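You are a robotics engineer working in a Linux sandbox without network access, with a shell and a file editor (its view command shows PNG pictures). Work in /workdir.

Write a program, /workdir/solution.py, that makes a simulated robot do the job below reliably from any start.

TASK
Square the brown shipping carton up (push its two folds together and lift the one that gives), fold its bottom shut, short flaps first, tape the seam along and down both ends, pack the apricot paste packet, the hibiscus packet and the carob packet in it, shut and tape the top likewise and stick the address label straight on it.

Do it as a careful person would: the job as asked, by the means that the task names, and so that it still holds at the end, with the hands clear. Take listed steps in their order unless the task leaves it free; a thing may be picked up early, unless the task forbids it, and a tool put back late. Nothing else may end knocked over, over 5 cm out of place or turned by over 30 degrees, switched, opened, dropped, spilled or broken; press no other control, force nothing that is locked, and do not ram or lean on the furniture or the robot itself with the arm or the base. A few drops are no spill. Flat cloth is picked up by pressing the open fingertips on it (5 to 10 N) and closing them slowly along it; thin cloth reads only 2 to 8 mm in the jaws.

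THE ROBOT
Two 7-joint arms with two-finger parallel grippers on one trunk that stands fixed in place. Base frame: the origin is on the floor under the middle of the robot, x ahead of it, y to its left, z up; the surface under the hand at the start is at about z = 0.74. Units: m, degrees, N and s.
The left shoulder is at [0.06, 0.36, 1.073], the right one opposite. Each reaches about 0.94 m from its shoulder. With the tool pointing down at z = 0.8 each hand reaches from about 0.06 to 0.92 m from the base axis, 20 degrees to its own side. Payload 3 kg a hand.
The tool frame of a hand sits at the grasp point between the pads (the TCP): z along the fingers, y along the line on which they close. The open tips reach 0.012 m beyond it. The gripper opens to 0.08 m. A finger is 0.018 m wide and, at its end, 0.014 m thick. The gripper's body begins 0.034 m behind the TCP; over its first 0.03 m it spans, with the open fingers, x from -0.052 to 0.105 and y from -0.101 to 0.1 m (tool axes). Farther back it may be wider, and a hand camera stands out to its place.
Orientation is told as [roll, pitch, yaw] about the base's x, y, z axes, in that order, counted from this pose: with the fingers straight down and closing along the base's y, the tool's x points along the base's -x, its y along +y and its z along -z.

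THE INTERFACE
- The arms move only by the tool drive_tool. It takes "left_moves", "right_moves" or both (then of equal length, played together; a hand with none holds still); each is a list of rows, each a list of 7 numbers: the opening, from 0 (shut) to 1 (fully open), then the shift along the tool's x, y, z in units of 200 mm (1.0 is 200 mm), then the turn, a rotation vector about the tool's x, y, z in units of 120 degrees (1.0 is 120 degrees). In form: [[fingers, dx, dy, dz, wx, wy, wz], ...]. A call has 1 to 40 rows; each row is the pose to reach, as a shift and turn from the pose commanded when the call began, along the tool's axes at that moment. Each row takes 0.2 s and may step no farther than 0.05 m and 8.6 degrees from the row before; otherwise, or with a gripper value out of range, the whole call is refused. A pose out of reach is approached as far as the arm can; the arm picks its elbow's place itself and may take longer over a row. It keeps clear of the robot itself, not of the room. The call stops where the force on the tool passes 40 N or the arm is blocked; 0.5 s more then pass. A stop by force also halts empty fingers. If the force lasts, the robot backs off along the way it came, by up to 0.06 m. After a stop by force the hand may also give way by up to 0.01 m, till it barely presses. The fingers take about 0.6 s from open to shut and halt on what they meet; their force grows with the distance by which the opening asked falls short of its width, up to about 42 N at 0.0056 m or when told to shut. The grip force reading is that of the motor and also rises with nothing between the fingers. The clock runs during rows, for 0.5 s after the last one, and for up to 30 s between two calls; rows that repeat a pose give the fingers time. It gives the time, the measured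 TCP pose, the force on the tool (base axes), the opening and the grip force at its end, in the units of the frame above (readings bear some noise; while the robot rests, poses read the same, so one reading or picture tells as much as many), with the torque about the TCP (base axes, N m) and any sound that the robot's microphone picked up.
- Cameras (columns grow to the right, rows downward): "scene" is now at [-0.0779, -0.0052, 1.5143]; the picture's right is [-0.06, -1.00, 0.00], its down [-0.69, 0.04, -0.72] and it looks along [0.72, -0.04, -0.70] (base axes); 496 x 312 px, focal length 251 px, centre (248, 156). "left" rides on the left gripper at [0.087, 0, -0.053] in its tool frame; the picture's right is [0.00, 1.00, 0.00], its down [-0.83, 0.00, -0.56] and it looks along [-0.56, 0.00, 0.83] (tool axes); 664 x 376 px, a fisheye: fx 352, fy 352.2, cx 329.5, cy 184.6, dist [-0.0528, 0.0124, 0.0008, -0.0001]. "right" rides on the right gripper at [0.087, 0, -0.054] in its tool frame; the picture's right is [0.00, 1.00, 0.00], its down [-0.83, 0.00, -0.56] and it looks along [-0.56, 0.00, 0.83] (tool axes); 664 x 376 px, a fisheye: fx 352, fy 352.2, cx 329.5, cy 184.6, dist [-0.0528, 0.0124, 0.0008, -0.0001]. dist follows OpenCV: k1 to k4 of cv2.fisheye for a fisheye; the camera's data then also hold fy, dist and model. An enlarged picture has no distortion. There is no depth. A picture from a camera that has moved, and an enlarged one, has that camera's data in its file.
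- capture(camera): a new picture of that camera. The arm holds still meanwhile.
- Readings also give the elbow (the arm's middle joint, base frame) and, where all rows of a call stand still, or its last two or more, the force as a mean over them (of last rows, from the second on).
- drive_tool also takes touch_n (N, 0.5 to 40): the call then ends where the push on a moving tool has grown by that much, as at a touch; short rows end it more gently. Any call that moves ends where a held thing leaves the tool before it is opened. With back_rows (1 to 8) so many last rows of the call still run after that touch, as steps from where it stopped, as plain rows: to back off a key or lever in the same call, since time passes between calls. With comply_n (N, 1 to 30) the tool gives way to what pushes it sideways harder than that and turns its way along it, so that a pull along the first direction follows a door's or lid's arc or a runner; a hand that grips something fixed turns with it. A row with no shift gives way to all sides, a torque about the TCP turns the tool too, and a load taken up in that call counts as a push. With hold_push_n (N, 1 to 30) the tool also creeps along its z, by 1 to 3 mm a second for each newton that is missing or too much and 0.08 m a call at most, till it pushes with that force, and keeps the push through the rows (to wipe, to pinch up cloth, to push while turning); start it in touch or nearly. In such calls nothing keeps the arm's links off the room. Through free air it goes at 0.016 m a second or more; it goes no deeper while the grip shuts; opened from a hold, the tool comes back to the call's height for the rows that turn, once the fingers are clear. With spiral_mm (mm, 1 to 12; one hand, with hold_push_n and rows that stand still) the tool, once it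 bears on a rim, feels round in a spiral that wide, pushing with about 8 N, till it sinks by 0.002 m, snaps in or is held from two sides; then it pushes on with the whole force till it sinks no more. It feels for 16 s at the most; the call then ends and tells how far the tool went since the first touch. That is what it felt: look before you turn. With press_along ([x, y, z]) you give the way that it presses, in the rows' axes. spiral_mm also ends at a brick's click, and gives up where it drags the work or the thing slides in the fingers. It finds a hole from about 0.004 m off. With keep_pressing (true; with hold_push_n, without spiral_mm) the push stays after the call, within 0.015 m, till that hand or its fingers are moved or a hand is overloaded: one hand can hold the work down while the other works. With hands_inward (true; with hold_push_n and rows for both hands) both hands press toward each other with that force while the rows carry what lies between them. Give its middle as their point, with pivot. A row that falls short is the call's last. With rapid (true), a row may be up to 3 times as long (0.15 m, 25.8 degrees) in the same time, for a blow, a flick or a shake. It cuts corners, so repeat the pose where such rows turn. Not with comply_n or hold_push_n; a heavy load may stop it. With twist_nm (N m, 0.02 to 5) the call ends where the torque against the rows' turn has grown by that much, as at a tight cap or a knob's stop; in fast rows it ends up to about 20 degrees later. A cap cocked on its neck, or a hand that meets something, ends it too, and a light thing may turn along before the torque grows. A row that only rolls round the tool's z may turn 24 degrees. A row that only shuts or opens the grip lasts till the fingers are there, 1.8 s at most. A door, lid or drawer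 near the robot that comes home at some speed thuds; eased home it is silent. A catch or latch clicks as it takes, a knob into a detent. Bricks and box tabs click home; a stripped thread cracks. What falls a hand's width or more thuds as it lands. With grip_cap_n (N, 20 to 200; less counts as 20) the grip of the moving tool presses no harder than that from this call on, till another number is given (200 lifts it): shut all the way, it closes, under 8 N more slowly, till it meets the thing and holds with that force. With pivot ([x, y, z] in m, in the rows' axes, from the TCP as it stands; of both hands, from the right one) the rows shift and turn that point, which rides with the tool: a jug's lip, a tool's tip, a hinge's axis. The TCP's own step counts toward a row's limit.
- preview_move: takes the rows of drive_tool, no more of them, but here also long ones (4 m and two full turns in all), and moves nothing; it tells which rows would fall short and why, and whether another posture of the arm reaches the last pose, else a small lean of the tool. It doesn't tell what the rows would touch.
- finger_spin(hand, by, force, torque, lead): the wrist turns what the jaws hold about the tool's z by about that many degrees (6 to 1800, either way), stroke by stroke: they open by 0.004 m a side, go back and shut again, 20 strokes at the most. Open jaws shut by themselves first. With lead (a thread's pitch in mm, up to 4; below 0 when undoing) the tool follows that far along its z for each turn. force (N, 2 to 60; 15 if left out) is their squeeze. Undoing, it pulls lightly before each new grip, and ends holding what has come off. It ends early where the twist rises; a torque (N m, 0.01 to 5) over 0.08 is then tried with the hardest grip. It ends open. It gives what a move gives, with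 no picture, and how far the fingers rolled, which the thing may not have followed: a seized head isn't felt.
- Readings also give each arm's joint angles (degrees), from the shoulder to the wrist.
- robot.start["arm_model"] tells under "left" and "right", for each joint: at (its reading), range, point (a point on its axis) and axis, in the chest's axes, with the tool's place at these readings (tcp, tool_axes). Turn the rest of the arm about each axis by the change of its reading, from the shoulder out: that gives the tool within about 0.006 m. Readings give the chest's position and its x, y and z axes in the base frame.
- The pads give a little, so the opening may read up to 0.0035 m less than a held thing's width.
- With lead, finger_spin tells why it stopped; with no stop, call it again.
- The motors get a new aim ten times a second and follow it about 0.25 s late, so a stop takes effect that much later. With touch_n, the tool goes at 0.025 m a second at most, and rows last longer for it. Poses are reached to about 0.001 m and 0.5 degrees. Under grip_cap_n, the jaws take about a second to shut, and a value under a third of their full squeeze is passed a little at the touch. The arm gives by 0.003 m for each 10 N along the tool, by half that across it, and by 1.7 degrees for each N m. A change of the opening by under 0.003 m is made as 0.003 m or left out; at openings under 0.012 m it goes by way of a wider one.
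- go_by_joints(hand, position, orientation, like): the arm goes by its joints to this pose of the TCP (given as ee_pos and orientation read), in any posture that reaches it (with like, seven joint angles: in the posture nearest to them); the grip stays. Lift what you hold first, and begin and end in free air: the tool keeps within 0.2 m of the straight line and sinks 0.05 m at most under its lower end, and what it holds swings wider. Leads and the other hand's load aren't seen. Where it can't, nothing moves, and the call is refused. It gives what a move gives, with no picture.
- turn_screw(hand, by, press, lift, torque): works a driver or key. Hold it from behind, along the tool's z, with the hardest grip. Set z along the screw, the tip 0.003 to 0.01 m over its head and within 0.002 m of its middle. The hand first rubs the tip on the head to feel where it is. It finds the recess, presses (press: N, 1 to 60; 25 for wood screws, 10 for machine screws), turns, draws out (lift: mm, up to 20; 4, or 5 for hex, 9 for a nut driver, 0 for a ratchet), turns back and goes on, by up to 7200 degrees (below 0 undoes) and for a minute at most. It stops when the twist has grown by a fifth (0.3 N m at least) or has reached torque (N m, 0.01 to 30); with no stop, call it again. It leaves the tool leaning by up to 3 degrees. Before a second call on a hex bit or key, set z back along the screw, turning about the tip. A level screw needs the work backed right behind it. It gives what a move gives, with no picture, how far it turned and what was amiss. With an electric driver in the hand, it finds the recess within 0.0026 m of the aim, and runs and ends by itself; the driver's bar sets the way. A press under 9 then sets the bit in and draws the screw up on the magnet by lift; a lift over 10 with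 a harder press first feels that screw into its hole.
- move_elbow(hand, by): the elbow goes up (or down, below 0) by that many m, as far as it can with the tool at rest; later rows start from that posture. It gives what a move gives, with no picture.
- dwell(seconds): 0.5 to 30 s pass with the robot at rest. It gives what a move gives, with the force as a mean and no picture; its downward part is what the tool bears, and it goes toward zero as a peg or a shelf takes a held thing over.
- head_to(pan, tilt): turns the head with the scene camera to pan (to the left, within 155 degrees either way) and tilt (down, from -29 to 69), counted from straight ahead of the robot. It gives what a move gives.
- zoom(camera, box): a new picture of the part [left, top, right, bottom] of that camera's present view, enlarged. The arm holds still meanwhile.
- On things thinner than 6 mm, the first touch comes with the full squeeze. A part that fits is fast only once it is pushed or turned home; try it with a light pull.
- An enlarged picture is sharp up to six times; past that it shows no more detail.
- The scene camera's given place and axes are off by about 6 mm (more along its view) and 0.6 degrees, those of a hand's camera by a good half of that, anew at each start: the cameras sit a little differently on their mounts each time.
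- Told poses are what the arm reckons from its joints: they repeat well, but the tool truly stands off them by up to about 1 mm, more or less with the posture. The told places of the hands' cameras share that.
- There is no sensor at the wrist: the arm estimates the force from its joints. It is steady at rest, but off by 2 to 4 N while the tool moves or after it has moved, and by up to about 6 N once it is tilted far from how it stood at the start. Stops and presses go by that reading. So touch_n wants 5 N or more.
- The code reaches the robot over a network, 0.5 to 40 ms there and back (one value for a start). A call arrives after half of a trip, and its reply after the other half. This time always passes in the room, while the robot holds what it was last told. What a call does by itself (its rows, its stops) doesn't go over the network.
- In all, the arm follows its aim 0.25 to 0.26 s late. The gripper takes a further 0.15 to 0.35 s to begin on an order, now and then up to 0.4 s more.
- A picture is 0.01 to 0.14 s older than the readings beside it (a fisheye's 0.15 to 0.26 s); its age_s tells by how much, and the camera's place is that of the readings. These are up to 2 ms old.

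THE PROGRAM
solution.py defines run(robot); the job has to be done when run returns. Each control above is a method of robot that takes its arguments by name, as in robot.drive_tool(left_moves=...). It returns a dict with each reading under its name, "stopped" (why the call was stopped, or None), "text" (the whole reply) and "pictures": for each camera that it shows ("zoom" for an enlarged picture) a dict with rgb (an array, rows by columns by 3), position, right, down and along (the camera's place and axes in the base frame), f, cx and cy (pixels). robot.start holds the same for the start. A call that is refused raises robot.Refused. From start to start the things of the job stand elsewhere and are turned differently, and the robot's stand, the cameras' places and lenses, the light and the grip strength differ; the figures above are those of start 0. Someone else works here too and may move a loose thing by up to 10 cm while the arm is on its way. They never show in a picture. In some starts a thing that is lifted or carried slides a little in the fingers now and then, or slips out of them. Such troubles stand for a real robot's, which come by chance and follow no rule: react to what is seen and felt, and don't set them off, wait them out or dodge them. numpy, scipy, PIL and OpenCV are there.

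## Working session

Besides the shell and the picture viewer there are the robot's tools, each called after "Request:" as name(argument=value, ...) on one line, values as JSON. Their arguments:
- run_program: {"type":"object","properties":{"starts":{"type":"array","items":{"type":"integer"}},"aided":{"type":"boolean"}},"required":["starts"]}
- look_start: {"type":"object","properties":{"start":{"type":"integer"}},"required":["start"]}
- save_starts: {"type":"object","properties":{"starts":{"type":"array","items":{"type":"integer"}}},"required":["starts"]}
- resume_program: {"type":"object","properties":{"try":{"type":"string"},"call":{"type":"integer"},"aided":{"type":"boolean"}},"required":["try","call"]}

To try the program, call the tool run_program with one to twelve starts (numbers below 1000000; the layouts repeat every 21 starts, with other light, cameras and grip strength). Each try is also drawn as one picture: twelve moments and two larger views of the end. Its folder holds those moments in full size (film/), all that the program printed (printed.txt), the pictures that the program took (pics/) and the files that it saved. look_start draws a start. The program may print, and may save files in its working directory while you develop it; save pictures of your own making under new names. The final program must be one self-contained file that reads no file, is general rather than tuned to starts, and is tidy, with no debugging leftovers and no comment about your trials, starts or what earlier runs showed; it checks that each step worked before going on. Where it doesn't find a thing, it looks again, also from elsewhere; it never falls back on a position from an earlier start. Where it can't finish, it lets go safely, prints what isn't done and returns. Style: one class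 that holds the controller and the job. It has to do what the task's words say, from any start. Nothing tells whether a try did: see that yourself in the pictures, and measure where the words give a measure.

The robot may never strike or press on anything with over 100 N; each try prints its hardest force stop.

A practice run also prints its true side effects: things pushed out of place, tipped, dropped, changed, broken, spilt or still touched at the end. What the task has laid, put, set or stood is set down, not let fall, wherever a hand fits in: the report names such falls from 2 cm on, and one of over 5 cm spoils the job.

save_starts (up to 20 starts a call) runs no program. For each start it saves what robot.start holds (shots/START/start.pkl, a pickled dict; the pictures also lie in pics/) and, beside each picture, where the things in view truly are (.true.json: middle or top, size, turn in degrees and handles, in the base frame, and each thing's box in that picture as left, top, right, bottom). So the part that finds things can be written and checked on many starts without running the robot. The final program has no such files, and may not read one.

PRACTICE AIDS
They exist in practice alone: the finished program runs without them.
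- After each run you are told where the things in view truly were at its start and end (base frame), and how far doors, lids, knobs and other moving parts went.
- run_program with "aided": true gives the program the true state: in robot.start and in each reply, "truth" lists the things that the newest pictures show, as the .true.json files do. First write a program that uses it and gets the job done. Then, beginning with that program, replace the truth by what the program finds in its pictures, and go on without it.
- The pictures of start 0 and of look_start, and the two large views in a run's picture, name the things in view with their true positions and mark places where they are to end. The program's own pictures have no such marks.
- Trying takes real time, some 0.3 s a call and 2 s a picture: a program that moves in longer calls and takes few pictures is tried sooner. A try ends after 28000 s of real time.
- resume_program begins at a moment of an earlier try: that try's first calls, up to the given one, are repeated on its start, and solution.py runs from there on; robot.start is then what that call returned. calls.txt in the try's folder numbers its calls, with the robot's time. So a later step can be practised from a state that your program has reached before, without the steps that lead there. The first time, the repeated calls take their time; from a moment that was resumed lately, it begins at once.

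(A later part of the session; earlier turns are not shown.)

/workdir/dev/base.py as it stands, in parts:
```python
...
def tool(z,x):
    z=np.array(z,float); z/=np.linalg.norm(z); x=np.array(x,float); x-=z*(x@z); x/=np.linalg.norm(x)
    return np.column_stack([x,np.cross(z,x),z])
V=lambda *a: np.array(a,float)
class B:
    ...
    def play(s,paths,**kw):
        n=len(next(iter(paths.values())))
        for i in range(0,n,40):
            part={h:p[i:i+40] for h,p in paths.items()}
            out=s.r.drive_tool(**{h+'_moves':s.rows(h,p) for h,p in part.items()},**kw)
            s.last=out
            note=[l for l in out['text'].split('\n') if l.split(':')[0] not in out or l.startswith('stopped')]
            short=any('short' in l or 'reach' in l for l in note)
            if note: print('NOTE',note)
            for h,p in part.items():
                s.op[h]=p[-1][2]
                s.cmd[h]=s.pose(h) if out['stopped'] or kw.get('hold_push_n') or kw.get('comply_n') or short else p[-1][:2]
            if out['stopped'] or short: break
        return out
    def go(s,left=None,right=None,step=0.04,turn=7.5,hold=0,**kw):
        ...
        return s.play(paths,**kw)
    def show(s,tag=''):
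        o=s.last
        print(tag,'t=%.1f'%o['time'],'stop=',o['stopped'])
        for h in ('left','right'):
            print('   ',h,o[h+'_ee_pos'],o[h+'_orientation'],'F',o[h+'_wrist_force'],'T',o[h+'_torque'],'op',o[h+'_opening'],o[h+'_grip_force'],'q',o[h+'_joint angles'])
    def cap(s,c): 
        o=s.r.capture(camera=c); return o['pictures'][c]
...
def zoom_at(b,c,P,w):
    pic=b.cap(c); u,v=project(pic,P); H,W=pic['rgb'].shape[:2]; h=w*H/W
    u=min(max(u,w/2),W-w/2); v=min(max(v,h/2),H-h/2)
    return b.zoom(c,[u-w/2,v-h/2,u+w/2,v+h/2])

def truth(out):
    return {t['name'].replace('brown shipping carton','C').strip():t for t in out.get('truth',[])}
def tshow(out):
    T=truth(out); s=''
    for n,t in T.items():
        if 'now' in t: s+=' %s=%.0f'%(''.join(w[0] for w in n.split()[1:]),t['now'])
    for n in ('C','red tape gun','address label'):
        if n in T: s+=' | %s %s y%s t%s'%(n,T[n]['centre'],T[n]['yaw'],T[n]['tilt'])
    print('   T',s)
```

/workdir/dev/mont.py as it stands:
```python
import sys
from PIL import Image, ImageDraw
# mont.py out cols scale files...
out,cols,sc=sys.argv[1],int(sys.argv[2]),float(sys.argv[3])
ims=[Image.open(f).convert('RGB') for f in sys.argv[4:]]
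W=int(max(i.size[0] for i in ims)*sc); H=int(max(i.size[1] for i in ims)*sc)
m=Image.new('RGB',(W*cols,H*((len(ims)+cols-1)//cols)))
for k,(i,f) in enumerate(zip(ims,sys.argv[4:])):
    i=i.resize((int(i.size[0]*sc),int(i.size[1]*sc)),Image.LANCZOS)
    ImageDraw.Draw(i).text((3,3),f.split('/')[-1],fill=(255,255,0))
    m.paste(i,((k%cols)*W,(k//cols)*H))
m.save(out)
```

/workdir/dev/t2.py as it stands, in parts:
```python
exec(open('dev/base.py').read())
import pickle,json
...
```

```bash
cd /workdir; R=$(ls -d runs/* | tail -1); ls $R/pics/*.png | xargs -n1 basename | tr '\n' ' '; cut -c1-260 $R/printed.txt | head -150
```

```text
000_left.png 000_right.png 000_scene.png 002_scene.png 003_zoom.png 007_scene.png 008_zoom.png 009_scene.png 010_zoom.png 012_scene.png 013_zoom.png 014_scene.png 015_zoom.png 020_left.png 021_zoom.png 025_left.png 026_zoom.png 028_left.png 029_zoom.png time: 2.4
left_ee_pos: [0.5503, 0.1002, 1.1496]
left_orientation: [0.2, 0.1, 0.1]
left_wrist_force: [1.1, 0.9, -1.5]
left_torque: [-0.09, -0.01, -0.02]
left_opening: 0.08
left_grip_force: 0.2
left_joint angles: [13.0, -1.2, 14.9, 108.2, 0.2, 73.1, 27.9]
left_elbow: [0.1259, 0.3229, 1.391]
right_ee_pos: [0.4998, -0.4498, 1.1501]
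right_orientation: [0.1, -0.1, 0.1]
right_wrist_force: [-0.8, 0.3, -0.6]
right_torque: [0.0, 0.16, -0.01]
right_opening: 0.08
right_grip_force: 0.0
right_joint angles: [-1.6, -20.2, -8.9, 128.1, -3.0, 71.8, -9.0]
right_elbow: [0.027, -0.3719, 1.3981]
left joints allow a turn about the tool's z of: [230.0, -90.0]
right joints allow a turn about the tool's z of: [130.0, -250.0]
chest position: [0.0003, 0.0003, 1.073]
chest axes: [[1.0, -0.0001, -0.0002], [0.0001, 1.0, -0.0003], [0.0002, 0.0003, 1.0]]
head pan, tilt: [-3.5, 44.1]
 t=6.2 stop= None
    left [0.4496, -0.0002, 1.1504] [99.0, 89.7, -170.9] F [4.0, 3.1, -2.0] T [-0.11, 0.14, -0.67] op 0.08 0.0 q [13.5, -12.2, 11.1, 142.9, 108.2, 73.2, 47.2]
    right [0.4998, -0.4499, 1.1499] [0.0, 0.0, 0.0] F [-1.3, 0.5, 0.0] T [-0.01, 0.05, -0.06] op 0.08 0.0 q [-1.6, -20.1, -8.8, 128.0, -3.1, 71.9, -8.9]
 t=7.7 stop= None
    left [0.4494, 0.0005, 1.1504] [89.9, 53.0, 180.0] F [3.9, -0.5, -3.0] T [-0.24, 0.1, -0.79] op 0.08 0.0 q [14.7, -12.2, 9.9, 142.9, 107.9, 73.0, 83.9]
    right [0.4999, -0.45, 1.15] [0.0, 0.0, 0.0] F [-1.2, 0.5, 0.1] T [-0.01, 0.06, -0.07] op 0.08 0.1 q [-1.6, -20.1, -8.8, 128.0, -3.2, 71.9, -8.9]
 t=10.8 stop= None
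    left [0.4495, 0.0001, 1.1504] [-90.1, 36.6, -0.2] F [4.0, 2.3, -2.7] T [-0.14, 0.25, -0.72] op 0.08 0.0 q [12.8, -12.1, 11.7, 142.8, 108.0, 73.6, -6.4]
    right [0.4999, -0.45, 1.15] [0.0, 0.0, 0.0] F [-1.2, 0.5, 0.1] T [-0.01, 0.08, -0.06] op 0.08 0.1 q [-1.6, -20.1, -8.8, 128.0, -3.2, 71.9, -8.9]
 t=14.1 stop= None
    left [0.6005, 0.1998, 1.0504] [-0.2, 0.3, -0.1] F [0.1, 0.9, 1.1] T [-0.12, 0.05, -0.22] op 0.08 0.0 q [5.5, 4.0, 11.2, 116.8, -0.5, 59.5, 16.8]
    right [0.5, -0.4501, 1.1499] [0.0, 0.0, 0.0] F [-1.5, 0.7, 0.2] T [0.12, -0.01, 0.01] op 0.08 0.0 q [-1.6, -20.1, -8.8, 128.0, -3.2, 71.9, -8.9]
 t=16.4 stop= None
    left [0.8455, 0.2626, 1.0178] [-0.3, 0.0, -0.1] F [-0.4, -0.1, -0.3] T [-0.06, 0.02, 0.07] op 0.08 0.1 q [5.3, 61.9, 5.7, 29.1, -4.7, 89.0, 7.9]
    right [0.5002, -0.4502, 1.1499] [0.0, 0.0, 0.0] F [0.1, 0.0, -1.0] T [0.06, 0.19, -0.03] op 0.08 0.0 q [-1.6, -20.1, -8.8, 128.0, -3.2, 71.9, -8.9]
time: 16.4
left_ee_pos: [0.8455, 0.2626, 1.0178]
left_orientation: [-0.3, 0.0, -0.1]
left_wrist_force: [-0.4, -0.1, -0.3]
left_torque: [-0.06, 0.02, 0.07]
left_opening: 0.08
left_grip_force: 0.1
left_joint angles: [5.3, 61.9, 5.7, 29.1, -4.7, 89.0, 7.9]
left_elbow: [0.3748, 0.3232, 1.1491]
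left hand out of reach, approached as far as the arm can: row 7 (row 7: the arm is stretched; short by 0.003 m and 0.0 degrees)
right_ee_pos: [0.5002, -0.4502, 1.1499]
right_orientation: [0.0, 0.0, 0.0]
right_wrist_force: [0.1, 0.0, -1.0]
right_torque: [0.06, 0.19, -0.03]
right_opening: 0.08
right_grip_force: 0.0
right_joint angles: [-1.6, -20.1, -8.8, 128.0, -3.2, 71.9, -8.9]
right_elbow: [0.028, -0.3719, 1.3979]
left joints allow a turn about the tool's z of: [220.0, -110.0]
chest position: [0.0004, 0.0, 1.073]
chest axes: [[1.0, 0.0001, -0.0003], [-0.0001, 1.0, 0.0], [0.0003, 0.0, 1.0]]
head pan, tilt: [-3.5, 44.1]
 t=19.0 stop= None
    left [0.6958, 0.2624, 0.9185] [-0.3, -0.1, -0.1] F [1.7, 0.7, 0.3] T [-0.15, 0.36, 0.02] op 0.08 0.0 q [-0.9, 26.7, 10.5, 105.5, -5.9, 48.2, 12.4]
    right [0.4999, -0.45, 1.15] [0.0, 0.0, 0.0] F [0.3, 0.2, -1.8] T [0.07, 0.25, 0.07] op 0.08 0.1 q [-1.6, -20.1, -8.8, 128.0, -3.2, 71.9, -8.9]
 t=20.6 stop= None
    left [0.6557, 0.1323, 0.9482] [-0.1, -0.1, 0.0] F [1.0, 1.7, 0.6] T [-0.19, 0.15, -0.17] op 0.08 0.1 q [8.6, 23.4, 13.5, 106.0, -6.7, 51.2, 25.2]
    right [0.5, -0.45, 1.1499] [0.0, 0.0, 0.0] F [0.5, 0.2, -1.6] T [0.1, 0.26, 0.12] op 0.08 0.1 q [-1.6, -20.1, -8.7, 128.0, -3.1, 71.9, -8.9]
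 t=22.2 stop= None
    left [0.675, 0.1326, 0.8791] [0.0, -0.2, 0.0] F [-1.3, 1.3, 0.6] T [-0.15, -0.12, -0.1] op 0.08 0.1 q [9.6, 32.4, 11.8, 102.9, -8.9, 45.4, 25.9]
    right [0.5, -0.4498, 1.15] [0.0, 0.0, 0.0] F [0.5, -0.1, -1.6] T [0.14, 0.23, 0.11] op 0.08 0.1 q [-1.6, -20.1, -8.7, 128.0, -3.1, 71.9, -8.9]
3.02 times; it has an f, cx and cy of its own
{'name': 'red tape gun', 'centre': [0.897, 0.298, 0.769], 'size': [0.307, 0.125, 0.058], 'yaw': -91.0, 'tilt': 0, 'foot_top_z': [0.74, 0.798], 'handles': [[0.883, 0.392, 0.769]]}
 t=24.3 stop= None
    left [0.6752, 0.3726, 0.8888] [-0.2, -0.1, -0.1] F [0.5, -0.9, 1.4] T [0.16, -0.05, -0.16] op 0.08 0.1 q [-8.7, 25.1, 7.8, 112.9, -4.6, 42.1, 1.7]
    right [0.5002, -0.45, 1.1498] [0.0, 0.0, 0.0] F [-0.4, -1.1, -1.7] T [0.17, 0.02, 0.07] op 0.08 0.2 q [-1.6, -20.1, -8.7, 128.0, -3.1, 71.9, -8.9]
NOTE ["stopped in row 9 (right hand): the force on the tool changed by as much as was asked; the commanded pose now lies on the row's line, as far along as the tool got"]
lean 0 t=35.6 stop= stopped in row 9 (right hand): the force on the tool changed by as much as was asked; the commanded pose now lies on the row's line, as far along as the tool got
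    left [0.4056, 0.412, 1.1686] [-0.1, -0.1, 0.0] F [1.1, -2.3, 0.3] T [0.15, 0.17, -0.14] op 0.08 0.0 q [-4.9, -38.5, -2.9, 140.0, -1.7, 78.3, -6.8]
    right [0.7002, -0.2402, 0.7523] [0.0, 0.1, -90.0] F [-1.2, -0.4, -0.2] T [0.04, -0.03, 0.03] op 0.0 31.9 q [10.9, 45.6, -0.4, 101.1, 0.6, 33.3, 100.2]
NOTE ["stopped in row 9 (right hand): the force on the tool changed by as much as was asked; the commanded pose now lies on the row's line, as far along as the tool got"]
lean 20 t=44.3 stop= stopped in row 9 (right hand): the force on the tool changed by as much as was asked; the commanded pose now lies on the row's line, as far along as the tool got
    left [0.4046, 0.4131, 1.1685] [-0.1, -0.2, 0.0] F [0.9, -0.6, -0.1] T [0.1, 0.16, -0.12] op 0.08 0.0 q [-5.0, -38.6, -3.0, 140.1, -1.8, 78.3, -6.9]
    right [0.6996, -0.2399, 0.7545] [0.1, 19.9, -90.2] F [-0.5, -0.1, 0.4] T [0.21, -0.3, -0.07] op 0.0 32.3 q [-1.1, 45.9, 9.8, 102.2, 24.1, 32.5, 75.4]
NOTE ["stopped in row 9 (right hand): the force on the tool changed by as much as was asked; the commanded pose now lies on the row's line, as far along as the tool got"]
lean 35 t=52.1 stop= stopped in row 9 (right hand): the force on the tool changed by as much as was asked; the commanded pose now lies on the row's line, as far along as the tool got
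    left [0.4046, 0.413, 1.1685] [-0.1, -0.2, 0.0] F [1.3, 0.4, 0.5] T [0.0, 0.13, -0.03] op 0.08 0.0 q [-5.0, -38.6, -3.0, 140.1, -1.8, 78.3, -6.9]
    right [0.7003, -0.2406, 0.7551] [-0.1, 35.1, -89.9] F [-1.2, 0.5, 0.5] T [0.04, -0.06, -0.07] op 0.0 32.7 q [-8.1, 48.3, 14.4, 99.6, 40.4, 39.6, 58.2]
NOTE ["stopped in row 8 (right hand): the force on the tool changed by as much as was asked; the commanded pose now lies on the row's line, as far along as the tool got"]
lean 50 t=59.5 stop= stopped in row 8 (right hand): the force on the tool changed by as much as was asked; the commanded pose now lies on the row's line, as far along as the tool got
    left [0.4046, 0.4131, 1.1685] [-0.1, -0.2, 0.0] F [1.6, 0.4, -0.9] T [-0.04, 0.16, -0.06] op 0.08 0.1 q [-5.0, -38.6, -3.0, 140.1, -1.8, 78.3, -6.9]
    right [0.7003, -0.2389, 0.7623] [0.2, 49.5, -89.9] F [-10.3, -0.1, 21.0] T [-2.85, -0.57, -1.17] op 0.0 32.7 q [-13.5, 51.0, 16.8, 96.9, 51.7, 49.3, 47.2]
NOTE ["stopped in row 4 (right hand): the force on the tool changed by as much as was asked; the commanded pose now lies on the row's line, as far along as the tool got"]
lean 65 t=65.2 stop= stopped in row 4 (right hand): the force on the tool changed by as much as was asked; the commanded pose now lies on the row's line, as far along as the tool got
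    left [0.4046, 0.4131, 1.1685] [-0.1, -0.2, 0.0] F [0.9, 0.3, -0.7] T [0.02, 0.07, -0.19] op 0.08 0.0 q [-5.0, -38.6, -3.0, 140.1, -1.8, 78.3, -6.9]
    right [0.7004, -0.2406, 0.8043] [-0.3, 65.0, -90.3] F [0.6, 0.4, -1.0] T [0.26, -0.22, -0.14] op 0.0 32.2 q [-19.4, 51.4, 19.1, 95.3, 58.9, 62.8, 42.1]
NOTE ["stopped in row 9 (right hand): the force on the tool changed by as much as was asked; the commanded pose now lies on the row's line, as far along as the tool got"]
lean -20 t=74.6 stop= stopped in row 9 (right hand): the force on the tool changed by as much as was asked; the commanded pose now lies on the row's line, as far along as the tool got
    left [0.4046, 0.4131, 1.1685] [-0.1, -0.2, 0.0] F [0.8, -0.2, -1.2] T [-0.01, -0.01, -0.12] op 0.08 0.1 q [-5.0, -38.6, -3.0, 140.1, -1.8, 78.3, -6.9]
    right [0.6994, -0.2396, 0.7546] [0.0, -19.6, -89.7] F [-0.3, -0.5, -1.4] T [0.08, 0.2, 0.17] op 0.0 32.1 q [35.8, 50.9, -24.0, 96.8, -0.2, 41.3, 108.9]
NOTE ["stopped in row 8 (right hand): the force on the tool changed by as much as was asked; the commanded pose now lies on the row's line, as far along as the tool got"]
lean -35 t=81.9 stop= stopped in row 8 (right hand): the force on the tool changed by as much as was asked; the commanded pose now lies on the row's line, as far along as the tool got
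    left [0.4047, 0.413, 1.1685] [-0.1, -0.2, 0.0] F [0.0, -0.9, -1.5] T [0.2, 0.04, -0.11] op 0.08 0.0 q [-5.0, -38.6, -3.0, 140.1, -1.8, 78.3, -6.9]
    right [0.7005, -0.2404, 0.7648] [0.1, -34.9, -90.4] F [-2.3, 0.1, -1.8] T [0.02, 0.1, 0.05] op 0.0 32.6 q [52.8, 62.0, -42.3, 91.1, 6.5, 51.5, 109.8]
```

```bash
cd /workdir; P=runs/004_start0/pics; python3 dev/mont.py tmp/a.png 2 1.4 $P/008_zoom.png $P/010_zoom.png $P/013_zoom.png $P/015_zoom.png; python3 dev/mont.py tmp/b.png 1 2.2 $P/003_zoom.png
```

```text
(no output)
```

View /workdir/tmp/a.png

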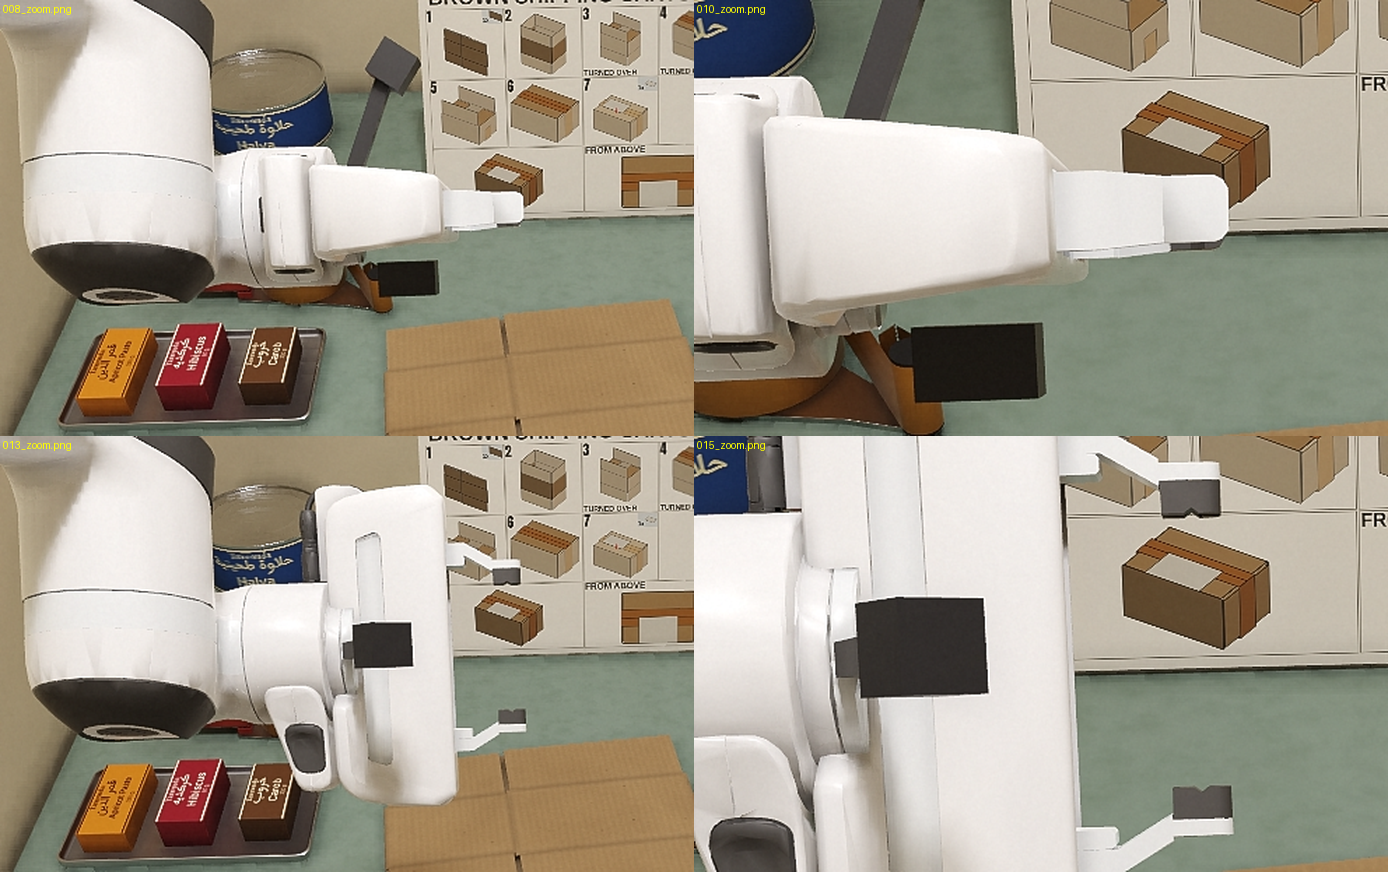

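```bash
cd /workdir; python3 - <<'EOF'
s=open('dev/base.py').read()
s=s.replace("if note: print('NOTE',note)","if note: print('NOTE',[n[:110] for n in note])")
s=s.replace("""        print(tag,'t=%.1f'%o['time'],'stop=',o['stopped'])
        for h in ('left','right'):
            print('   ',h,o[h+'_ee_pos'],o[h+'_orientation'],'F',o[h+'_wrist_force'],'T',o[h+'_torque'],'op',o[h+'_opening'],o[h+'_grip_force'],'q',o[h+'_joint angles'])
""","""        f=lambda a,k=1,n=0:'['+' '.join('%.*f'%(n,x*k) for x in a)+']'
        print(tag,'t=%.0f'%o['time'],*['| %s %s F%s op%.1f'%(h[0].upper(),f(o[h+'_ee_pos'],1000),f(o[h+'_wrist_force'],1,1),1000*o[h+'_opening'])+(' T%s o%s q%s'%(f(o[h+'_torque'],1,2),f(o[h+'_orientation']),f(o[h+'_joint angles'])) if full else '') for h in ('left','right') if h[0] in hands])
""").replace("def show(s,tag=''):","def show(s,tag='',hands='lr',full=False):")
s+='''
Z=V(0,0,1)
def lean(d,t,cam=1):
    """Fingers down, leaning t degrees to point along d; camera on the side of d (cam=1) or opposite."""
    d=np.array(d,float); d/=np.linalg.norm(d); t=math.radians(t)
    return tool(d*math.sin(t)-Z*math.cos(t),cam*(d*math.cos(t)+Z*math.sin(t)))
def dirv(deg): return V(math.cos(math.radians(deg)),math.sin(math.radians(deg)),0)
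'''
open('dev/base.py','w').write(s)
EOF
cat > dev/e3.py <<'EOF'
def run(robot):
    b=B(robot); T=truth(robot.start); c=V(*T['C']['centre']); c[2]=0.74; u=dirv(T['C']['yaw']); v=np.cross(Z,u)
    A=c-0.105*u; Bb=c+0.105*u; C=c+0.245*u
    RL=lean(u,40); RR=lean(-u,35)
    b.go(left=(A-0.03*u+0.12*Z,RL,1),right=(C+0.03*u+0.12*Z,RR,1)); b.show('above',full=True)
    b.go(left=(A-0.022*u+0.0165*Z,),right=(C+0.025*u+0.0165*Z,)); b.show('down',full=True)
    tshow(zoom_at(b,'scene',c+0.07*u,160) and robot.capture(camera='scene'))
    b.cap('left'); b.cap('right')
    b.go(left=(A-0.014*u+0.0165*Z,)); b.show('stop')
    b.go(right=(C-0.0*u+0.0165*Z,),touch_n=8,step=0.003); b.show('push'); tshow(b.last)
    p0=b.cmd['right'][0].copy()
    for th in (3,6,10,15,20,30,40,50,58):
        t=math.radians(th)
        b.go(right=(p0+0.14*((math.cos(t)-1)*u+math.sin(t)*Z)-u*0.001,),step=0.01); b.show('th%d'%th); tshow(b.last)
        if th in (15,58): zoom_at(b,'scene',c+0.07*u,160)
    b.go(right=(b.cmd['right'][0]+0.05*u+0.03*Z,),step=0.01); b.show('off'); tshow(b.last)
    tshow(robot.dwell(seconds=3)); zoom_at(b,'scene',c+0.07*u,160);tshow(robot.dwell(seconds=10)); tshow(robot.capture(camera='scene'))
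EOF
cat dev/base.py dev/e3.py > solution.py
```

```text
(no output)
```

Request:
run_program(starts=[0], aided=true)

```text
start 0: the program ran to its end; ended at 33 s after 28 calls; force stops 1, the hardest at 40 N; side effects: parcel left is still touched; picture: runs/005_start0/film.png
truly, at the start (base frame, m): brown shipping carton middle [0.688, 0.038, 0.742], turned -85.0 degrees; apricot paste packet middle [0.73, 0.441, 0.759], turned -1.0 degrees; brown shipping carton inside top [0.643, 0.034, 0.813], turned -85.0 degrees; hibiscus packet middle [0.729, 0.356, 0.764], turned -1.0 degrees; carob packet middle [0.727, 0.271, 0.762], turned -1.0 degrees; address label middle [0.637, -0.451, 0.815], turned -73.0 degrees; brown shipping carton back wall middle [0.7, -0.102, 0.751], turned to 178.0 degrees (shut 90.0, open 0.0); brown shipping carton back bottom flap middle [0.614, -0.109, 0.751], turned to 0.0 degrees (shut 90.0, open 0.0); brown shipping carton back top flap middle [0.786, -0.094, 0.751], turned to 0.0 degrees (shut 90.0, open 0.0); packet tray middle [0.729, 0.356, 0.746], turned -91.0 degrees; brown shipping carton front bottom flap middle [0.602, 0.03, 0.742], turned to 0.0 degrees (shut 90.0, open 0.0); brown shipping carton left wall middle [0.685, 0.073, 0.748], turned to 2.0 degrees (shut 90.0, open 0.0); brown shipping carton front top flap middle [0.774, 0.045, 0.742], turned to 0.0 degrees (shut 90.0, open 0.0); brown shipping carton left bottom flap middle [0.603, 0.066, 0.748], turned to 0.0 degrees (shut 90.0, open 0.0); label feeder middle [0.662, -0.443, 0.777], turned -73.0 degrees; brown shipping carton left top flap middle [0.767, 0.08, 0.748], turned to 0.0 degrees (shut 90.0, open 0.0)
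truly, at the end (base frame, m): brown shipping carton middle [0.686, 0.045, 0.742], turned -85.0 degrees; apricot paste packet middle [0.73, 0.441, 0.759], turned -1.0 degrees; brown shipping carton inside top [0.641, 0.041, 0.813], turned -85.0 degrees; hibiscus packet middle [0.729, 0.356, 0.764], turned -1.0 degrees; carob packet middle [0.727, 0.271, 0.762], turned -1.0 degrees; address label middle [0.637, -0.451, 0.815], turned -73.0 degrees; brown shipping carton left wall middle [0.683, 0.08, 0.748], turned to 2.0 degrees (shut 90.0, open 0.0); brown shipping carton left top flap middle [0.765, 0.087, 0.748], turned to 0.0 degrees (shut 90.0, open 0.0); brown shipping carton left bottom flap middle [0.601, 0.073, 0.748], turned to 0.0 degrees (shut 90.0, open 0.0); brown shipping carton front top flap middle [0.772, 0.053, 0.742], turned to 0.0 degrees (shut 90.0, open 0.0); brown shipping carton front bottom flap middle [0.6, 0.037, 0.742], turned to 0.0 degrees (shut 90.0, open 0.0); brown shipping carton back wall middle [0.699, -0.094, 0.751], turned to 178.0 degrees (shut 90.0, open 0.0); brown shipping carton right bottom flap middle [0.62, -0.137, 0.744], turned to -0.0 degrees (shut 90.0, open 0.0); brown shipping carton back top flap middle [0.784, -0.086, 0.751], turned to 0.0 degrees (shut 90.0, open 0.0); brown shipping carton back bottom flap middle [0.613, -0.102, 0.751], turned to 0.0 degrees (shut 90.0, open 0.0); packet tray middle [0.729, 0.356, 0.746], turned -91.0 degrees
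truly, parts that move: brown shipping carton back wall turns from 90 (shut) to 0 (open) degrees: 178 at the start, 178 to 178 on the way, 178 at the end; brown shipping carton back bottom flap turns from 90 (shut) to 0 (open) degrees: 0 at the start, 0 to 0 on the way, 0 at the end; brown shipping carton back top flap turns from 90 (shut) to 0 (open) degrees: 0 at the start, 0 to 0 on the way, 0 at the end; brown shipping carton front bottom flap turns from 90 (shut) to 0 (open) degrees: 0 at the start, 0 to 0 on the way, 0 at the end; brown shipping carton left wall turns from 90 (shut) to 0 (open) degrees: 2 at the start, 2 to 2 on the way, 2 at the end; brown shipping carton front top flap turns from 90 (shut) to 0 (open) degrees: 0 at the start, 0 to 0 on the way, 0 at the end; brown shipping carton left bottom flap turns from 90 (shut) to 0 (open) degrees: 0 at the start, 0 to 0 on the way, 0 at the end; brown shipping carton left top flap turns from 90 (shut) to 0 (open) degrees: 0 at the start, 0 to 0 on the way, 0 at the end
tf=0 bw=178 rbf=-0 lbf=0 ftf=0 bbf=0 btf=0 fbf=0 | C [0.686, 0.045, 0.742] y-85.0 t0 | address label [0.637, -0.451, 0.815] y-73.0 t0
th10 t=10 | L [678 156 757] F[2.5 -0.3 -0.4] op80.0 | R [708 -203 781] F[0.1 -0.2 -2.0] op80.0
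   T  lw=2 ltf=0 bw=178 lbf=0 rbf=-0 ftf=0 bbf=0 btf=0 fbf=0 | C [0.686, 0.045, 0.742] y-85.0 t0 | address label [0.637, -0.451, 0.815] y-73.0 t0
th15 t=11 | L [678 156 757] F[2.1 0.0 0.0] op80.0 | R [709 -200 793] F[0.2 0.0 -1.2] op80.0
   T  lw=2 ltf=0 bw=178 lbf=0 rbf=-0 ftf=0 btf=0 fbf=0 bbf=0 | C [0.686, 0.045, 0.742] y-85.0 t0 | address label [0.637, -0.451, 0.815] y-73.0 t0
th20 t=12 | L [678 156 757] F[1.7 -0.1 0.6] op79.9 | R [708 -196 805] F[0.3 -0.3 -0.7] op80.0
   T  lw=2 ltf=0 lbf=0 bw=178 rbf=-0 ftf=0 fbf=-0 bbf=0 btf=0 | C [0.686, 0.045, 0.742] y-85.0 t0 | address label [0.637, -0.451, 0.815] y-73.0 t0
th30 t=13 | L [678 156 757] F[2.4 -0.4 0.0] op80.0 | R [707 -186 827] F[0.0 -1.3 -1.3] op80.0
   T  lw=2 ltf=0 lbf=0 bw=178 rbf=-0 ftf=0 fbf=-0 btf=0 bbf=0 | C [0.686, 0.045, 0.742] y-85.0 t0 | address label [0.637, -0.451, 0.815] y-73.0 t0
th40 t=14 | L [678 156 757] F[2.2 -0.5 -0.4] op80.0 | R [706 -172 846] F[0.4 -1.4 -1.1] op80.0
   T  lw=2 ltf=0 lbf=0 bw=178 rbf=-0 ftf=0 fbf=-0 btf=0 bbf=0 | C [0.686, 0.045, 0.742] y-85.0 t0 | address label [0.637, -0.451, 0.815] y-73.0 t0
th50 t=16 | L [678 156 757] F[2.3 -0.5 -0.8] op80.0 | R [704 -155 864] F[-0.8 -1.4 -1.9] op80.0
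   T  lw=2 ltf=0 lbf=0 bw=178 ftf=0 fbf=-0 rbf=-0 btf=0 bbf=0 | C [0.686, 0.045, 0.742] y-85.0 t0 | address label [0.637, -0.451, 0.815] y-73.0 t0
th58 t=16 | L [678 156 757] F[2.5 -0.2 -0.6] op80.0 | R [703 -139 875] F[0.2 -0.8 -1.5] op80.0
   T  lw=2 ltf=0 lbf=0 bw=178 ftf=0 fbf=-0 rbf=-0 btf=0 bbf=0 | C [0.686, 0.045, 0.742] y-85.0 t0 | address label [0.637, -0.451, 0.815] y-73.0 t0
off t=18 | L [678 156 757] F[2.0 0.1 -0.9] op80.0 | R [707 -189 906] F[-0.3 0.9 -0.8] op80.0
   T  lw=2 ltf=0 lbf=0 ftf=0 fbf=-0 bw=178 rbf=-0 btf=0 bbf=0 | C [0.686, 0.045, 0.742] y-85.0 t0 | address label [0.637, -0.451, 0.815] y-73.0 t0
   T  lw=2 ltf=0 lbf=0 ftf=0 fbf=0 bw=178 rbf=-0 btf=0 bbf=0 | C [0.686, 0.045, 0.742] y-85.0 t0 | address label [0.637, -0.451, 0.815] y-73.0 t0
   T  lw=2 ltf=0 lbf=0 ftf=0 fbf=0 bw=178 rbf=-0 btf=0 bbf=0 | C [0.686, 0.045, 0.742] y-85.0 t0 | address label [0.637, -0.451, 0.815] y-73.0 t0
   T  lw=2 ltf=0 lbf=0 ftf=0 fbf=0 bw=178 rbf=-0 btf=0 bbf=0 | C [0.686, 0.045, 0.742] y-85.0 t0 | address label [0.637, -0.451, 0.815] y-73.0 t0
```

```bash
cd /workdir; R=$(ls -d runs/* | tail -1); head -14 $R/printed.txt | cut -c1-330; ls $R/pics/*.png | xargs -n1 basename | tr '\n' ' '; python3 dev/mont.py tmp/a.png 2 1 $R/pics/00[4-9]_{zoom,left,right}.png 2>/dev/null || python3 dev/mont.py tmp/a.png 2 1 $(ls $R/pics/*.png | grep -v scene | grep -v 000_ | head -4)
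```

```text
above t=3 | L [676 172 860] F[1.4 1.6 -0.4] op80.0 T[-0.10 0.35 -0.32] o[0 40 95] q[3 32 8 110 56 42 60] | R [712 -236 860] F[-0.4 -1.2 -0.3] op80.0 T[0.16 -0.14 -0.20] o[-0 35 -85] q[1 38 3 98 42 54 60]
NOTE ['stopped in row 3 (left hand): the force on the tool passed its limit at 40 N (the readings are from after the ']
down t=5 | L [677 164 764] F[0.4 0.2 1.1] op80.0 T[0.01 0.21 -0.18] o[0 40 95] q[3 45 10 104 60 37 53] | R [712 -231 762] F[0.0 0.8 -2.1] op80.0 T[0.24 0.09 -0.23] o[-0 35 -85] q[0 49 5 94 44 48 55]
   T  lw=2 ltf=0 lbf=0 rbf=-0 bw=178 ftf=0 fbf=0 btf=0 bbf=0 | C [0.688, 0.038, 0.742] y-85.0 t0 | address label [0.637, -0.451, 0.815] y-73.0 t0
stop t=6 | L [678 156 756] F[2.7 0.8 0.1] op80.0 | R [711 -231 762] F[-0.1 0.8 -1.9] op80.0
push t=8 | L [678 159 757] F[2.0 2.6 0.1] op80.0 | R [710 -209 758] F[0.3 -6.2 1.1] op80.0
   T  lw=2 ltf=0 bw=178 rbf=-0 lbf=0 ftf=0 bbf=0 btf=0 fbf=0 | C [0.686, 0.045, 0.743] y-85.0 t1 | address label [0.637, -0.451, 0.815] y-73.0 t0
th3 t=9 | L [678 156 757] F[2.6 0.0 0.1] op80.0 | R [708 -204 763] F[0.2 -0.4 -1.3] op80.0
   T  lw=2 ltf=0 bw=178 rbf=-0 lbf=0 ftf=0 bbf=0 btf=0 fbf=0 | C [0.686, 0.045, 0.742] y-85.0 t0 | address label [0.637, -0.451, 0.815] y-73.0 t0
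th6 t=10 | L [678 156 757] F[2.1 0.1 0.2] op80.0 | R [708 -204 771] F[0.2 0.1 -3.0] op80.0
   T  lw=2 ltf=0 bw=178 rbf=-0 lbf=0 ftf=0 bbf=0 btf=0 fbf=0 | C [0.686, 0.045, 0.742] y-85.0 t0 | address label [0.637, -0.451, 0.815] y-73.0 t0
th10 t=10 | L [678 156 757] F[2.5 -0.3 -0.4] op80.0 | R [708 -203 781] F[0.1 -0.2 -2.0] op80.0
   T  lw=2 ltf=0 bw=178 lbf=0 rbf=-0 ftf=0 bbf=0 btf=0 fbf=0 | C [0.686, 0.045, 0.742] y-85.0 t0 | address label [0.637, -0.451, 0.815] y-73.0 t0
th15 t=11 | L [678 156 757] F[2.1 0.0 0.0] op80.0 | R [709 -200 793] F[0.2 0.0 -1.2] op80.0
000_left.png 000_right.png 000_scene.png 003_scene.png 004_zoom.png 005_scene.png 006_left.png 007_right.png 015_scene.png 016_zoom.png 023_scene.png 024_zoom.png 028_scene.png 029_zoom.png 032_scene.png 
```

View /workdir/tmp/a.png

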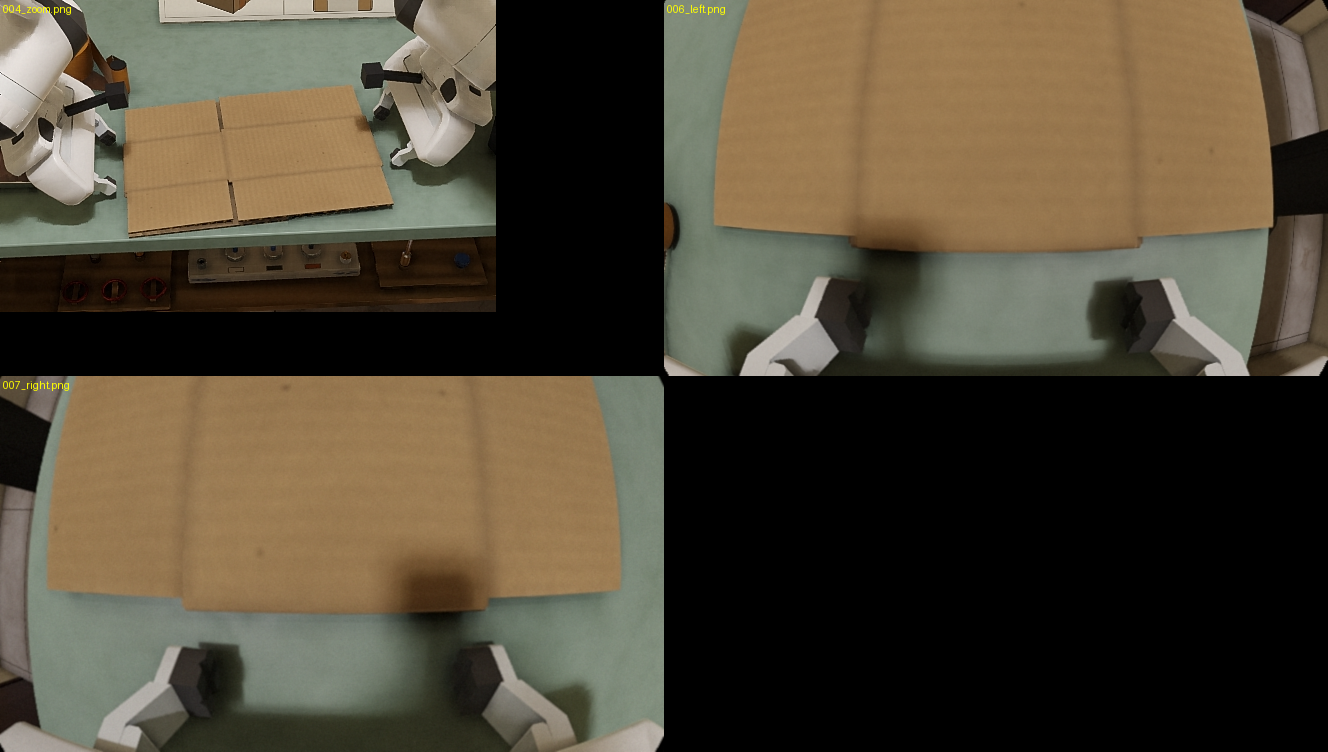

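```bash
cd /workdir; cat >> dev/base.py <<'EOF'
def at(P,R,pt): return np.array(P,float)-R@np.array(pt,float)
def sd(d): return math.sin(math.radians(d))
def cd(d): return math.cos(math.radians(d))
EOF
cat > dev/e3.py <<'EOF'
def run(robot):
    b=B(robot); T=truth(robot.start); c=V(*T['C']['centre']); c[2]=0.74; u=dirv(T['C']['yaw']); v=np.cross(Z,u)
    A=c-0.105*u; Bb=c+0.105*u; C=c+0.245*u
    RL=lean(u,28)
    def RR(t): return tool(-u*sd(t)-Z*cd(t),-v)
    sg=np.sign(RR(0)[:,1]@u); pad=(0,sg*0.04,0.012)
    b.go(left=(A-0.03*u+0.12*Z,RL,0.7),right=(at(C+0.02*u+0.12*Z,RR(18),pad),RR(18),1)); b.show('above',full=True)
    b.go(left=(A-0.022*u+0.03*Z,),right=(at(C+0.02*u+0.03*Z,RR(18),pad),))
    b.go(left=(A-0.022*u+0.016*Z,),right=(at(C+0.02*u+0.0055*Z,RR(18),pad),),step=0.005); b.show('down',full=True)
    b.go(left=(A-0.012*u+0.016*Z,)); b.show('stop')
    b.go(right=(at(C-0.02*u+0.0055*Z,RR(18),pad),),touch_n=12,step=0.003); b.show('push'); tshow(b.last)
    zoom_at(b,'scene',c+0.07*u,160); b.cap('right')
    p0=b.cmd['right'][0]+RR(18)@pad
    for th in (3,6,10,15,20,30,40,50,58):
        t=min(45,18+th)
        b.go(right=(at(p0+0.14*((cd(th)-1)*u+sd(th)*Z)-u*0.001,RR(t),pad),RR(t)),step=0.01); b.show('th%d'%th); tshow(b.last)
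        if th in (15,58): zoom_at(b,'scene',c+0.07*u,160)
    b.go(right=(b.cmd['right'][0]+0.05*u+0.0*Z,),step=0.01); b.show('off'); tshow(b.last)
    b.go(right=(b.cmd['right'][0]+0.05*u+0.02*Z,),step=0.01); b.show('off'); tshow(b.last)
    tshow(robot.dwell(seconds=3)); zoom_at(b,'scene',c+0.07*u,160);tshow(robot.dwell(seconds=10))
EOF
python3 - <<'EOF'
s=open('/workdir/dev/base.py').read()
s=s.replace("    for n in ('C','red tape gun','address label'):\n","    for n in names:\n").replace("def tshow(out):","def tshow(out,names=('C',)):")
s=s.replace("for n,t in T.items():\n        if 'now' in t: s+=","for n,t in sorted(T.items()):\n        if 'now' in t and (abs(t['now'])>1.5): s+=")
open('/workdir/dev/base.py','w').write(s)
EOF
cat > dev/last.sh <<'EOF'
#!/bin/bash
# montage of the pictures of the last run: last.sh cols scale [pattern] [first] [count]
cd /workdir; R=${RUN:-$(ls -dt runs/* | head -1)}
F=$(ls $R/pics/*.png | grep -v '/000_' | grep -E "${3:-zoom|left|right}" | tail -n +${4:-1} | head -${5:-12})
python3 dev/mont.py tmp/a.png $1 $2 $F; echo $R $(echo "$F" | wc -l) pics
EOF
chmod +x dev/last.sh; cat dev/base.py dev/e3.py > solution.py
```

```text
(no output)
```

Request:
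run_program(starts=[0], aided=true)

```text
start 0: the program ran to its end; ended at 37 s after 27 calls; force stops 0; side effects: parcel left is still touched; picture: runs/006_start0/film.png
truly, at the start (base frame, m): brown shipping carton middle [0.688, 0.038, 0.742], turned -85.0 degrees; apricot paste packet middle [0.73, 0.441, 0.759], turned -1.0 degrees; brown shipping carton inside top [0.643, 0.034, 0.813], turned -85.0 degrees; hibiscus packet middle [0.729, 0.356, 0.764], turned -1.0 degrees; carob packet middle [0.727, 0.271, 0.762], turned -1.0 degrees; address label middle [0.637, -0.451, 0.815], turned -73.0 degrees; brown shipping carton back wall middle [0.7, -0.102, 0.751], turned to 178.0 degrees (shut 90.0, open 0.0); brown shipping carton back bottom flap middle [0.614, -0.109, 0.751], turned to 0.0 degrees (shut 90.0, open 0.0); brown shipping carton back top flap middle [0.786, -0.094, 0.751], turned to 0.0 degrees (shut 90.0, open 0.0); packet tray middle [0.729, 0.356, 0.746], turned -91.0 degrees; brown shipping carton front bottom flap middle [0.602, 0.03, 0.742], turned to 0.0 degrees (shut 90.0, open 0.0); brown shipping carton left wall middle [0.685, 0.073, 0.748], turned to 2.0 degrees (shut 90.0, open 0.0); brown shipping carton front top flap middle [0.774, 0.045, 0.742], turned to 0.0 degrees (shut 90.0, open 0.0); brown shipping carton left bottom flap middle [0.603, 0.066, 0.748], turned to 0.0 degrees (shut 90.0, open 0.0); label feeder middle [0.662, -0.443, 0.777], turned -73.0 degrees; brown shipping carton left top flap middle [0.767, 0.08, 0.748], turned to 0.0 degrees (shut 90.0, open 0.0)
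truly, at the end (base frame, m): brown shipping carton middle [0.686, 0.064, 0.742], turned -85.0 degrees; apricot paste packet middle [0.73, 0.441, 0.759], turned -1.0 degrees; brown shipping carton inside top [0.641, 0.06, 0.813], turned -85.0 degrees; hibiscus packet middle [0.729, 0.356, 0.764], turned -1.0 degrees; carob packet middle [0.727, 0.271, 0.762], turned -1.0 degrees; address label middle [0.637, -0.451, 0.815], turned -73.0 degrees; brown shipping carton left wall middle [0.683, 0.099, 0.748], turned to 2.0 degrees (shut 90.0, open 0.0); brown shipping carton left top flap middle [0.765, 0.106, 0.748], turned to 0.0 degrees (shut 90.0, open 0.0); brown shipping carton left bottom flap middle [0.6, 0.092, 0.748], turned to 0.0 degrees (shut 90.0, open 0.0); brown shipping carton front top flap middle [0.772, 0.071, 0.742], turned to 0.1 degrees (shut 90.0, open 0.0); brown shipping carton front bottom flap middle [0.6, 0.057, 0.742], turned to 0.1 degrees (shut 90.0, open 0.0); brown shipping carton right wall middle [0.701, -0.111, 0.744], turned to 2.0 degrees (shut 90.0, open 0.0); packet tray middle [0.729, 0.356, 0.746], turned -91.0 degrees; brown shipping carton back wall middle [0.698, -0.075, 0.751], turned to 178.0 degrees (shut 90.0, open 0.0); brown shipping carton right top flap middle [0.783, -0.103, 0.744], turned to -0.1 degrees (shut 90.0, open 0.0); brown shipping carton right bottom flap middle [0.618, -0.117, 0.744], turned to -0.1 degrees (shut 90.0, open 0.0)
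truly, parts that move: brown shipping carton back wall turns from 90 (shut) to 0 (open) degrees: 178 at the start, 178 to 178 on the way, 178 at the end; brown shipping carton back bottom flap turns from 90 (shut) to 0 (open) degrees: 0 at the start, 0 to 0.4 on the way, 0.4 at the end; brown shipping carton back top flap turns from 90 (shut) to 0 (open) degrees: 0 at the start, 0 to 0.4 on the way, 0.4 at the end; brown shipping carton front bottom flap turns from 90 (shut) to 0 (open) degrees: 0 at the start, 0 to 0.1 on the way, 0.1 at the end; brown shipping carton left wall turns from 90 (shut) to 0 (open) degrees: 2 at the start, 2 to 2.1 on the way, 2 at the end; brown shipping carton front top flap turns from 90 (shut) to 0 (open) degrees: 0 at the start, 0 to 0.1 on the way, 0.1 at the end; brown shipping carton left bottom flap turns from 90 (shut) to 0 (open) degrees: 0 at the start, 0 to 0 on the way, 0 at the end; brown shipping carton left top flap turns from 90 (shut) to 0 (open) degrees: 0 at the start, 0 to 0 on the way, 0 at the end
above t=4 | L [676 172 860] F[1.3 1.9 0.0] op56.0 T[-0.11 0.35 -0.22] o[0 28 95] q[8 31 6 110 42 37 74] | R [708 -192 884] F[-0.9 -1.1 -0.5] op80.0 T[0.06 -0.07 -0.20] o[18 0 5] q[1 34 12 101 17 45 -6]
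down t=6 | L [677 164 756] F[1.0 1.1 1.0] op56.0 T[-0.03 0.10 -0.11] o[0 28 95] q[7 45 8 105 46 30 67] | R [708 -192 769] F[-0.8 -0.8 0.5] op80.0 T[0.14 -0.08 -0.07] o[18 0 5] q[2 47 12 98 17 36 -9]
stop t=7 | L [678 155 756] F[1.0 1.7 -0.4] op56.0 | R [708 -192 769] F[-1.1 -1.3 0.2] op80.0
push t=10 | L [679 158 758] F[-1.0 8.2 3.9] op56.0 | R [706 -158 770] F[1.7 -10.4 -0.8] op80.0
   T  bw=178 lw=2 | C [0.687, 0.051, 0.742] y-85.0 t0
th3 t=11 | L [679 160 758] F[-1.4 9.7 4.7] op56.1 | R [706 -158 778] F[2.4 -10.7 -1.3] op80.0
   T  bw=178 lw=2 | C [0.688, 0.053, 0.744] y-85.0 t1
th6 t=12 | L [679 160 759] F[-0.5 9.4 4.4] op56.0 | R [706 -158 788] F[1.7 -10.2 -0.7] op80.0
   T  bw=178 lw=2 | C [0.687, 0.053, 0.746] y-85.0 t3
th10 t=13 | L [679 160 759] F[-1.0 10.1 4.9] op56.0 | R [706 -159 800] F[1.4 -10.2 -1.2] op80.0
   T  bw=178 lw=2 | C [0.688, 0.054, 0.749] y-85.0 t4
th15 t=14 | L [679 160 759] F[-1.6 11.4 5.0] op56.0 | R [707 -160 814] F[2.1 -11.4 -0.3] op80.0
   T  bw=178 lw=2 | C [0.688, 0.054, 0.753] y-85.0 t6
th20 t=15 | L [680 161 759] F[-1.6 12.0 4.9] op56.1 | R [707 -161 829] F[2.1 -14.5 0.0] op80.0
   T  bw=178 lw=2 | C [0.688, 0.055, 0.756] y-85.0 t8
th30 t=16 | L [680 162 760] F[-1.3 13.8 6.4] op56.0 | R [708 -158 854] F[1.6 -17.3 1.0] op80.0
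   T  bw=178 lw=2 | C [0.688, 0.059, 0.763] y-85.0 t12
th40 t=17 | L [680 164 761] F[-1.0 15.8 9.0] op56.0 | R [707 -148 876] F[3.2 -22.7 3.4] op80.0
   T  bw=178 lw=2 | C [0.688, 0.065, 0.769] y-85.0 t15
th50 t=18 | L [681 165 764] F[-1.4 19.0 12.9] op56.1 | R [707 -133 895] F[2.6 -26.5 7.5] op80.1
   T  bw=178 lw=2 | C [0.688, 0.075, 0.775] y-85.0 t19
th58 t=19 | L [682 168 765] F[-1.3 24.0 15.3] op56.1 | R [708 -122 909] F[2.5 -34.9 12.3] op80.1
   T  bw=178 lw=2 | C [0.688, 0.081, 0.78] y-85.0 t21
off t=21 | L [680 155 762] F[3.1 4.2 10.2] op55.9 | R [704 -149 900] F[-1.6 0.1 -0.9] op80.0
   T  bw=178 lw=2 | C [0.686, 0.064, 0.742] y-85.0 t0
off t=23 | L [680 155 762] F[2.5 4.4 10.8] op55.9 | R [709 -200 921] F[0.1 -0.2 -1.0] op80.0
   T  bw=178 lw=2 | C [0.686, 0.064, 0.742] y-85.0 t0
   T  bw=178 lw=2 | C [0.686, 0.064, 0.742] y-85.0 t0
   T  bw=178 lw=2 | C [0.686, 0.064, 0.742] y-85.0 t0
```

```bash
cd /workdir; dev/last.sh 3 0.9;  R=$(ls -dt runs/* | head -1); head -14 $R/printed.txt | cut -c1-330
```

```text
runs/006_start0 5 pics
above t=4 | L [676 172 860] F[1.3 1.9 0.0] op56.0 T[-0.11 0.35 -0.22] o[0 28 95] q[8 31 6 110 42 37 74] | R [708 -192 884] F[-0.9 -1.1 -0.5] op80.0 T[0.06 -0.07 -0.20] o[18 0 5] q[1 34 12 101 17 45 -6]
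down t=6 | L [677 164 756] F[1.0 1.1 1.0] op56.0 T[-0.03 0.10 -0.11] o[0 28 95] q[7 45 8 105 46 30 67] | R [708 -192 769] F[-0.8 -0.8 0.5] op80.0 T[0.14 -0.08 -0.07] o[18 0 5] q[2 47 12 98 17 36 -9]
stop t=7 | L [678 155 756] F[1.0 1.7 -0.4] op56.0 | R [708 -192 769] F[-1.1 -1.3 0.2] op80.0
push t=10 | L [679 158 758] F[-1.0 8.2 3.9] op56.0 | R [706 -158 770] F[1.7 -10.4 -0.8] op80.0
   T  bw=178 lw=2 | C [0.687, 0.051, 0.742] y-85.0 t0
th3 t=11 | L [679 160 758] F[-1.4 9.7 4.7] op56.1 | R [706 -158 778] F[2.4 -10.7 -1.3] op80.0
   T  bw=178 lw=2 | C [0.688, 0.053, 0.744] y-85.0 t1
th6 t=12 | L [679 160 759] F[-0.5 9.4 4.4] op56.0 | R [706 -158 788] F[1.7 -10.2 -0.7] op80.0
   T  bw=178 lw=2 | C [0.687, 0.053, 0.746] y-85.0 t3
th10 t=13 | L [679 160 759] F[-1.0 10.1 4.9] op56.0 | R [706 -159 800] F[1.4 -10.2 -1.2] op80.0
   T  bw=178 lw=2 | C [0.688, 0.054, 0.749] y-85.0 t4
th15 t=14 | L [679 160 759] F[-1.6 11.4 5.0] op56.0 | R [707 -160 814] F[2.1 -11.4 -0.3] op80.0
   T  bw=178 lw=2 | C [0.688, 0.054, 0.753] y-85.0 t6
th20 t=15 | L [680 161 759] F[-1.6 12.0 4.9] op56.1 | R [707 -161 829] F[2.1 -14.5 0.0] op80.0
```

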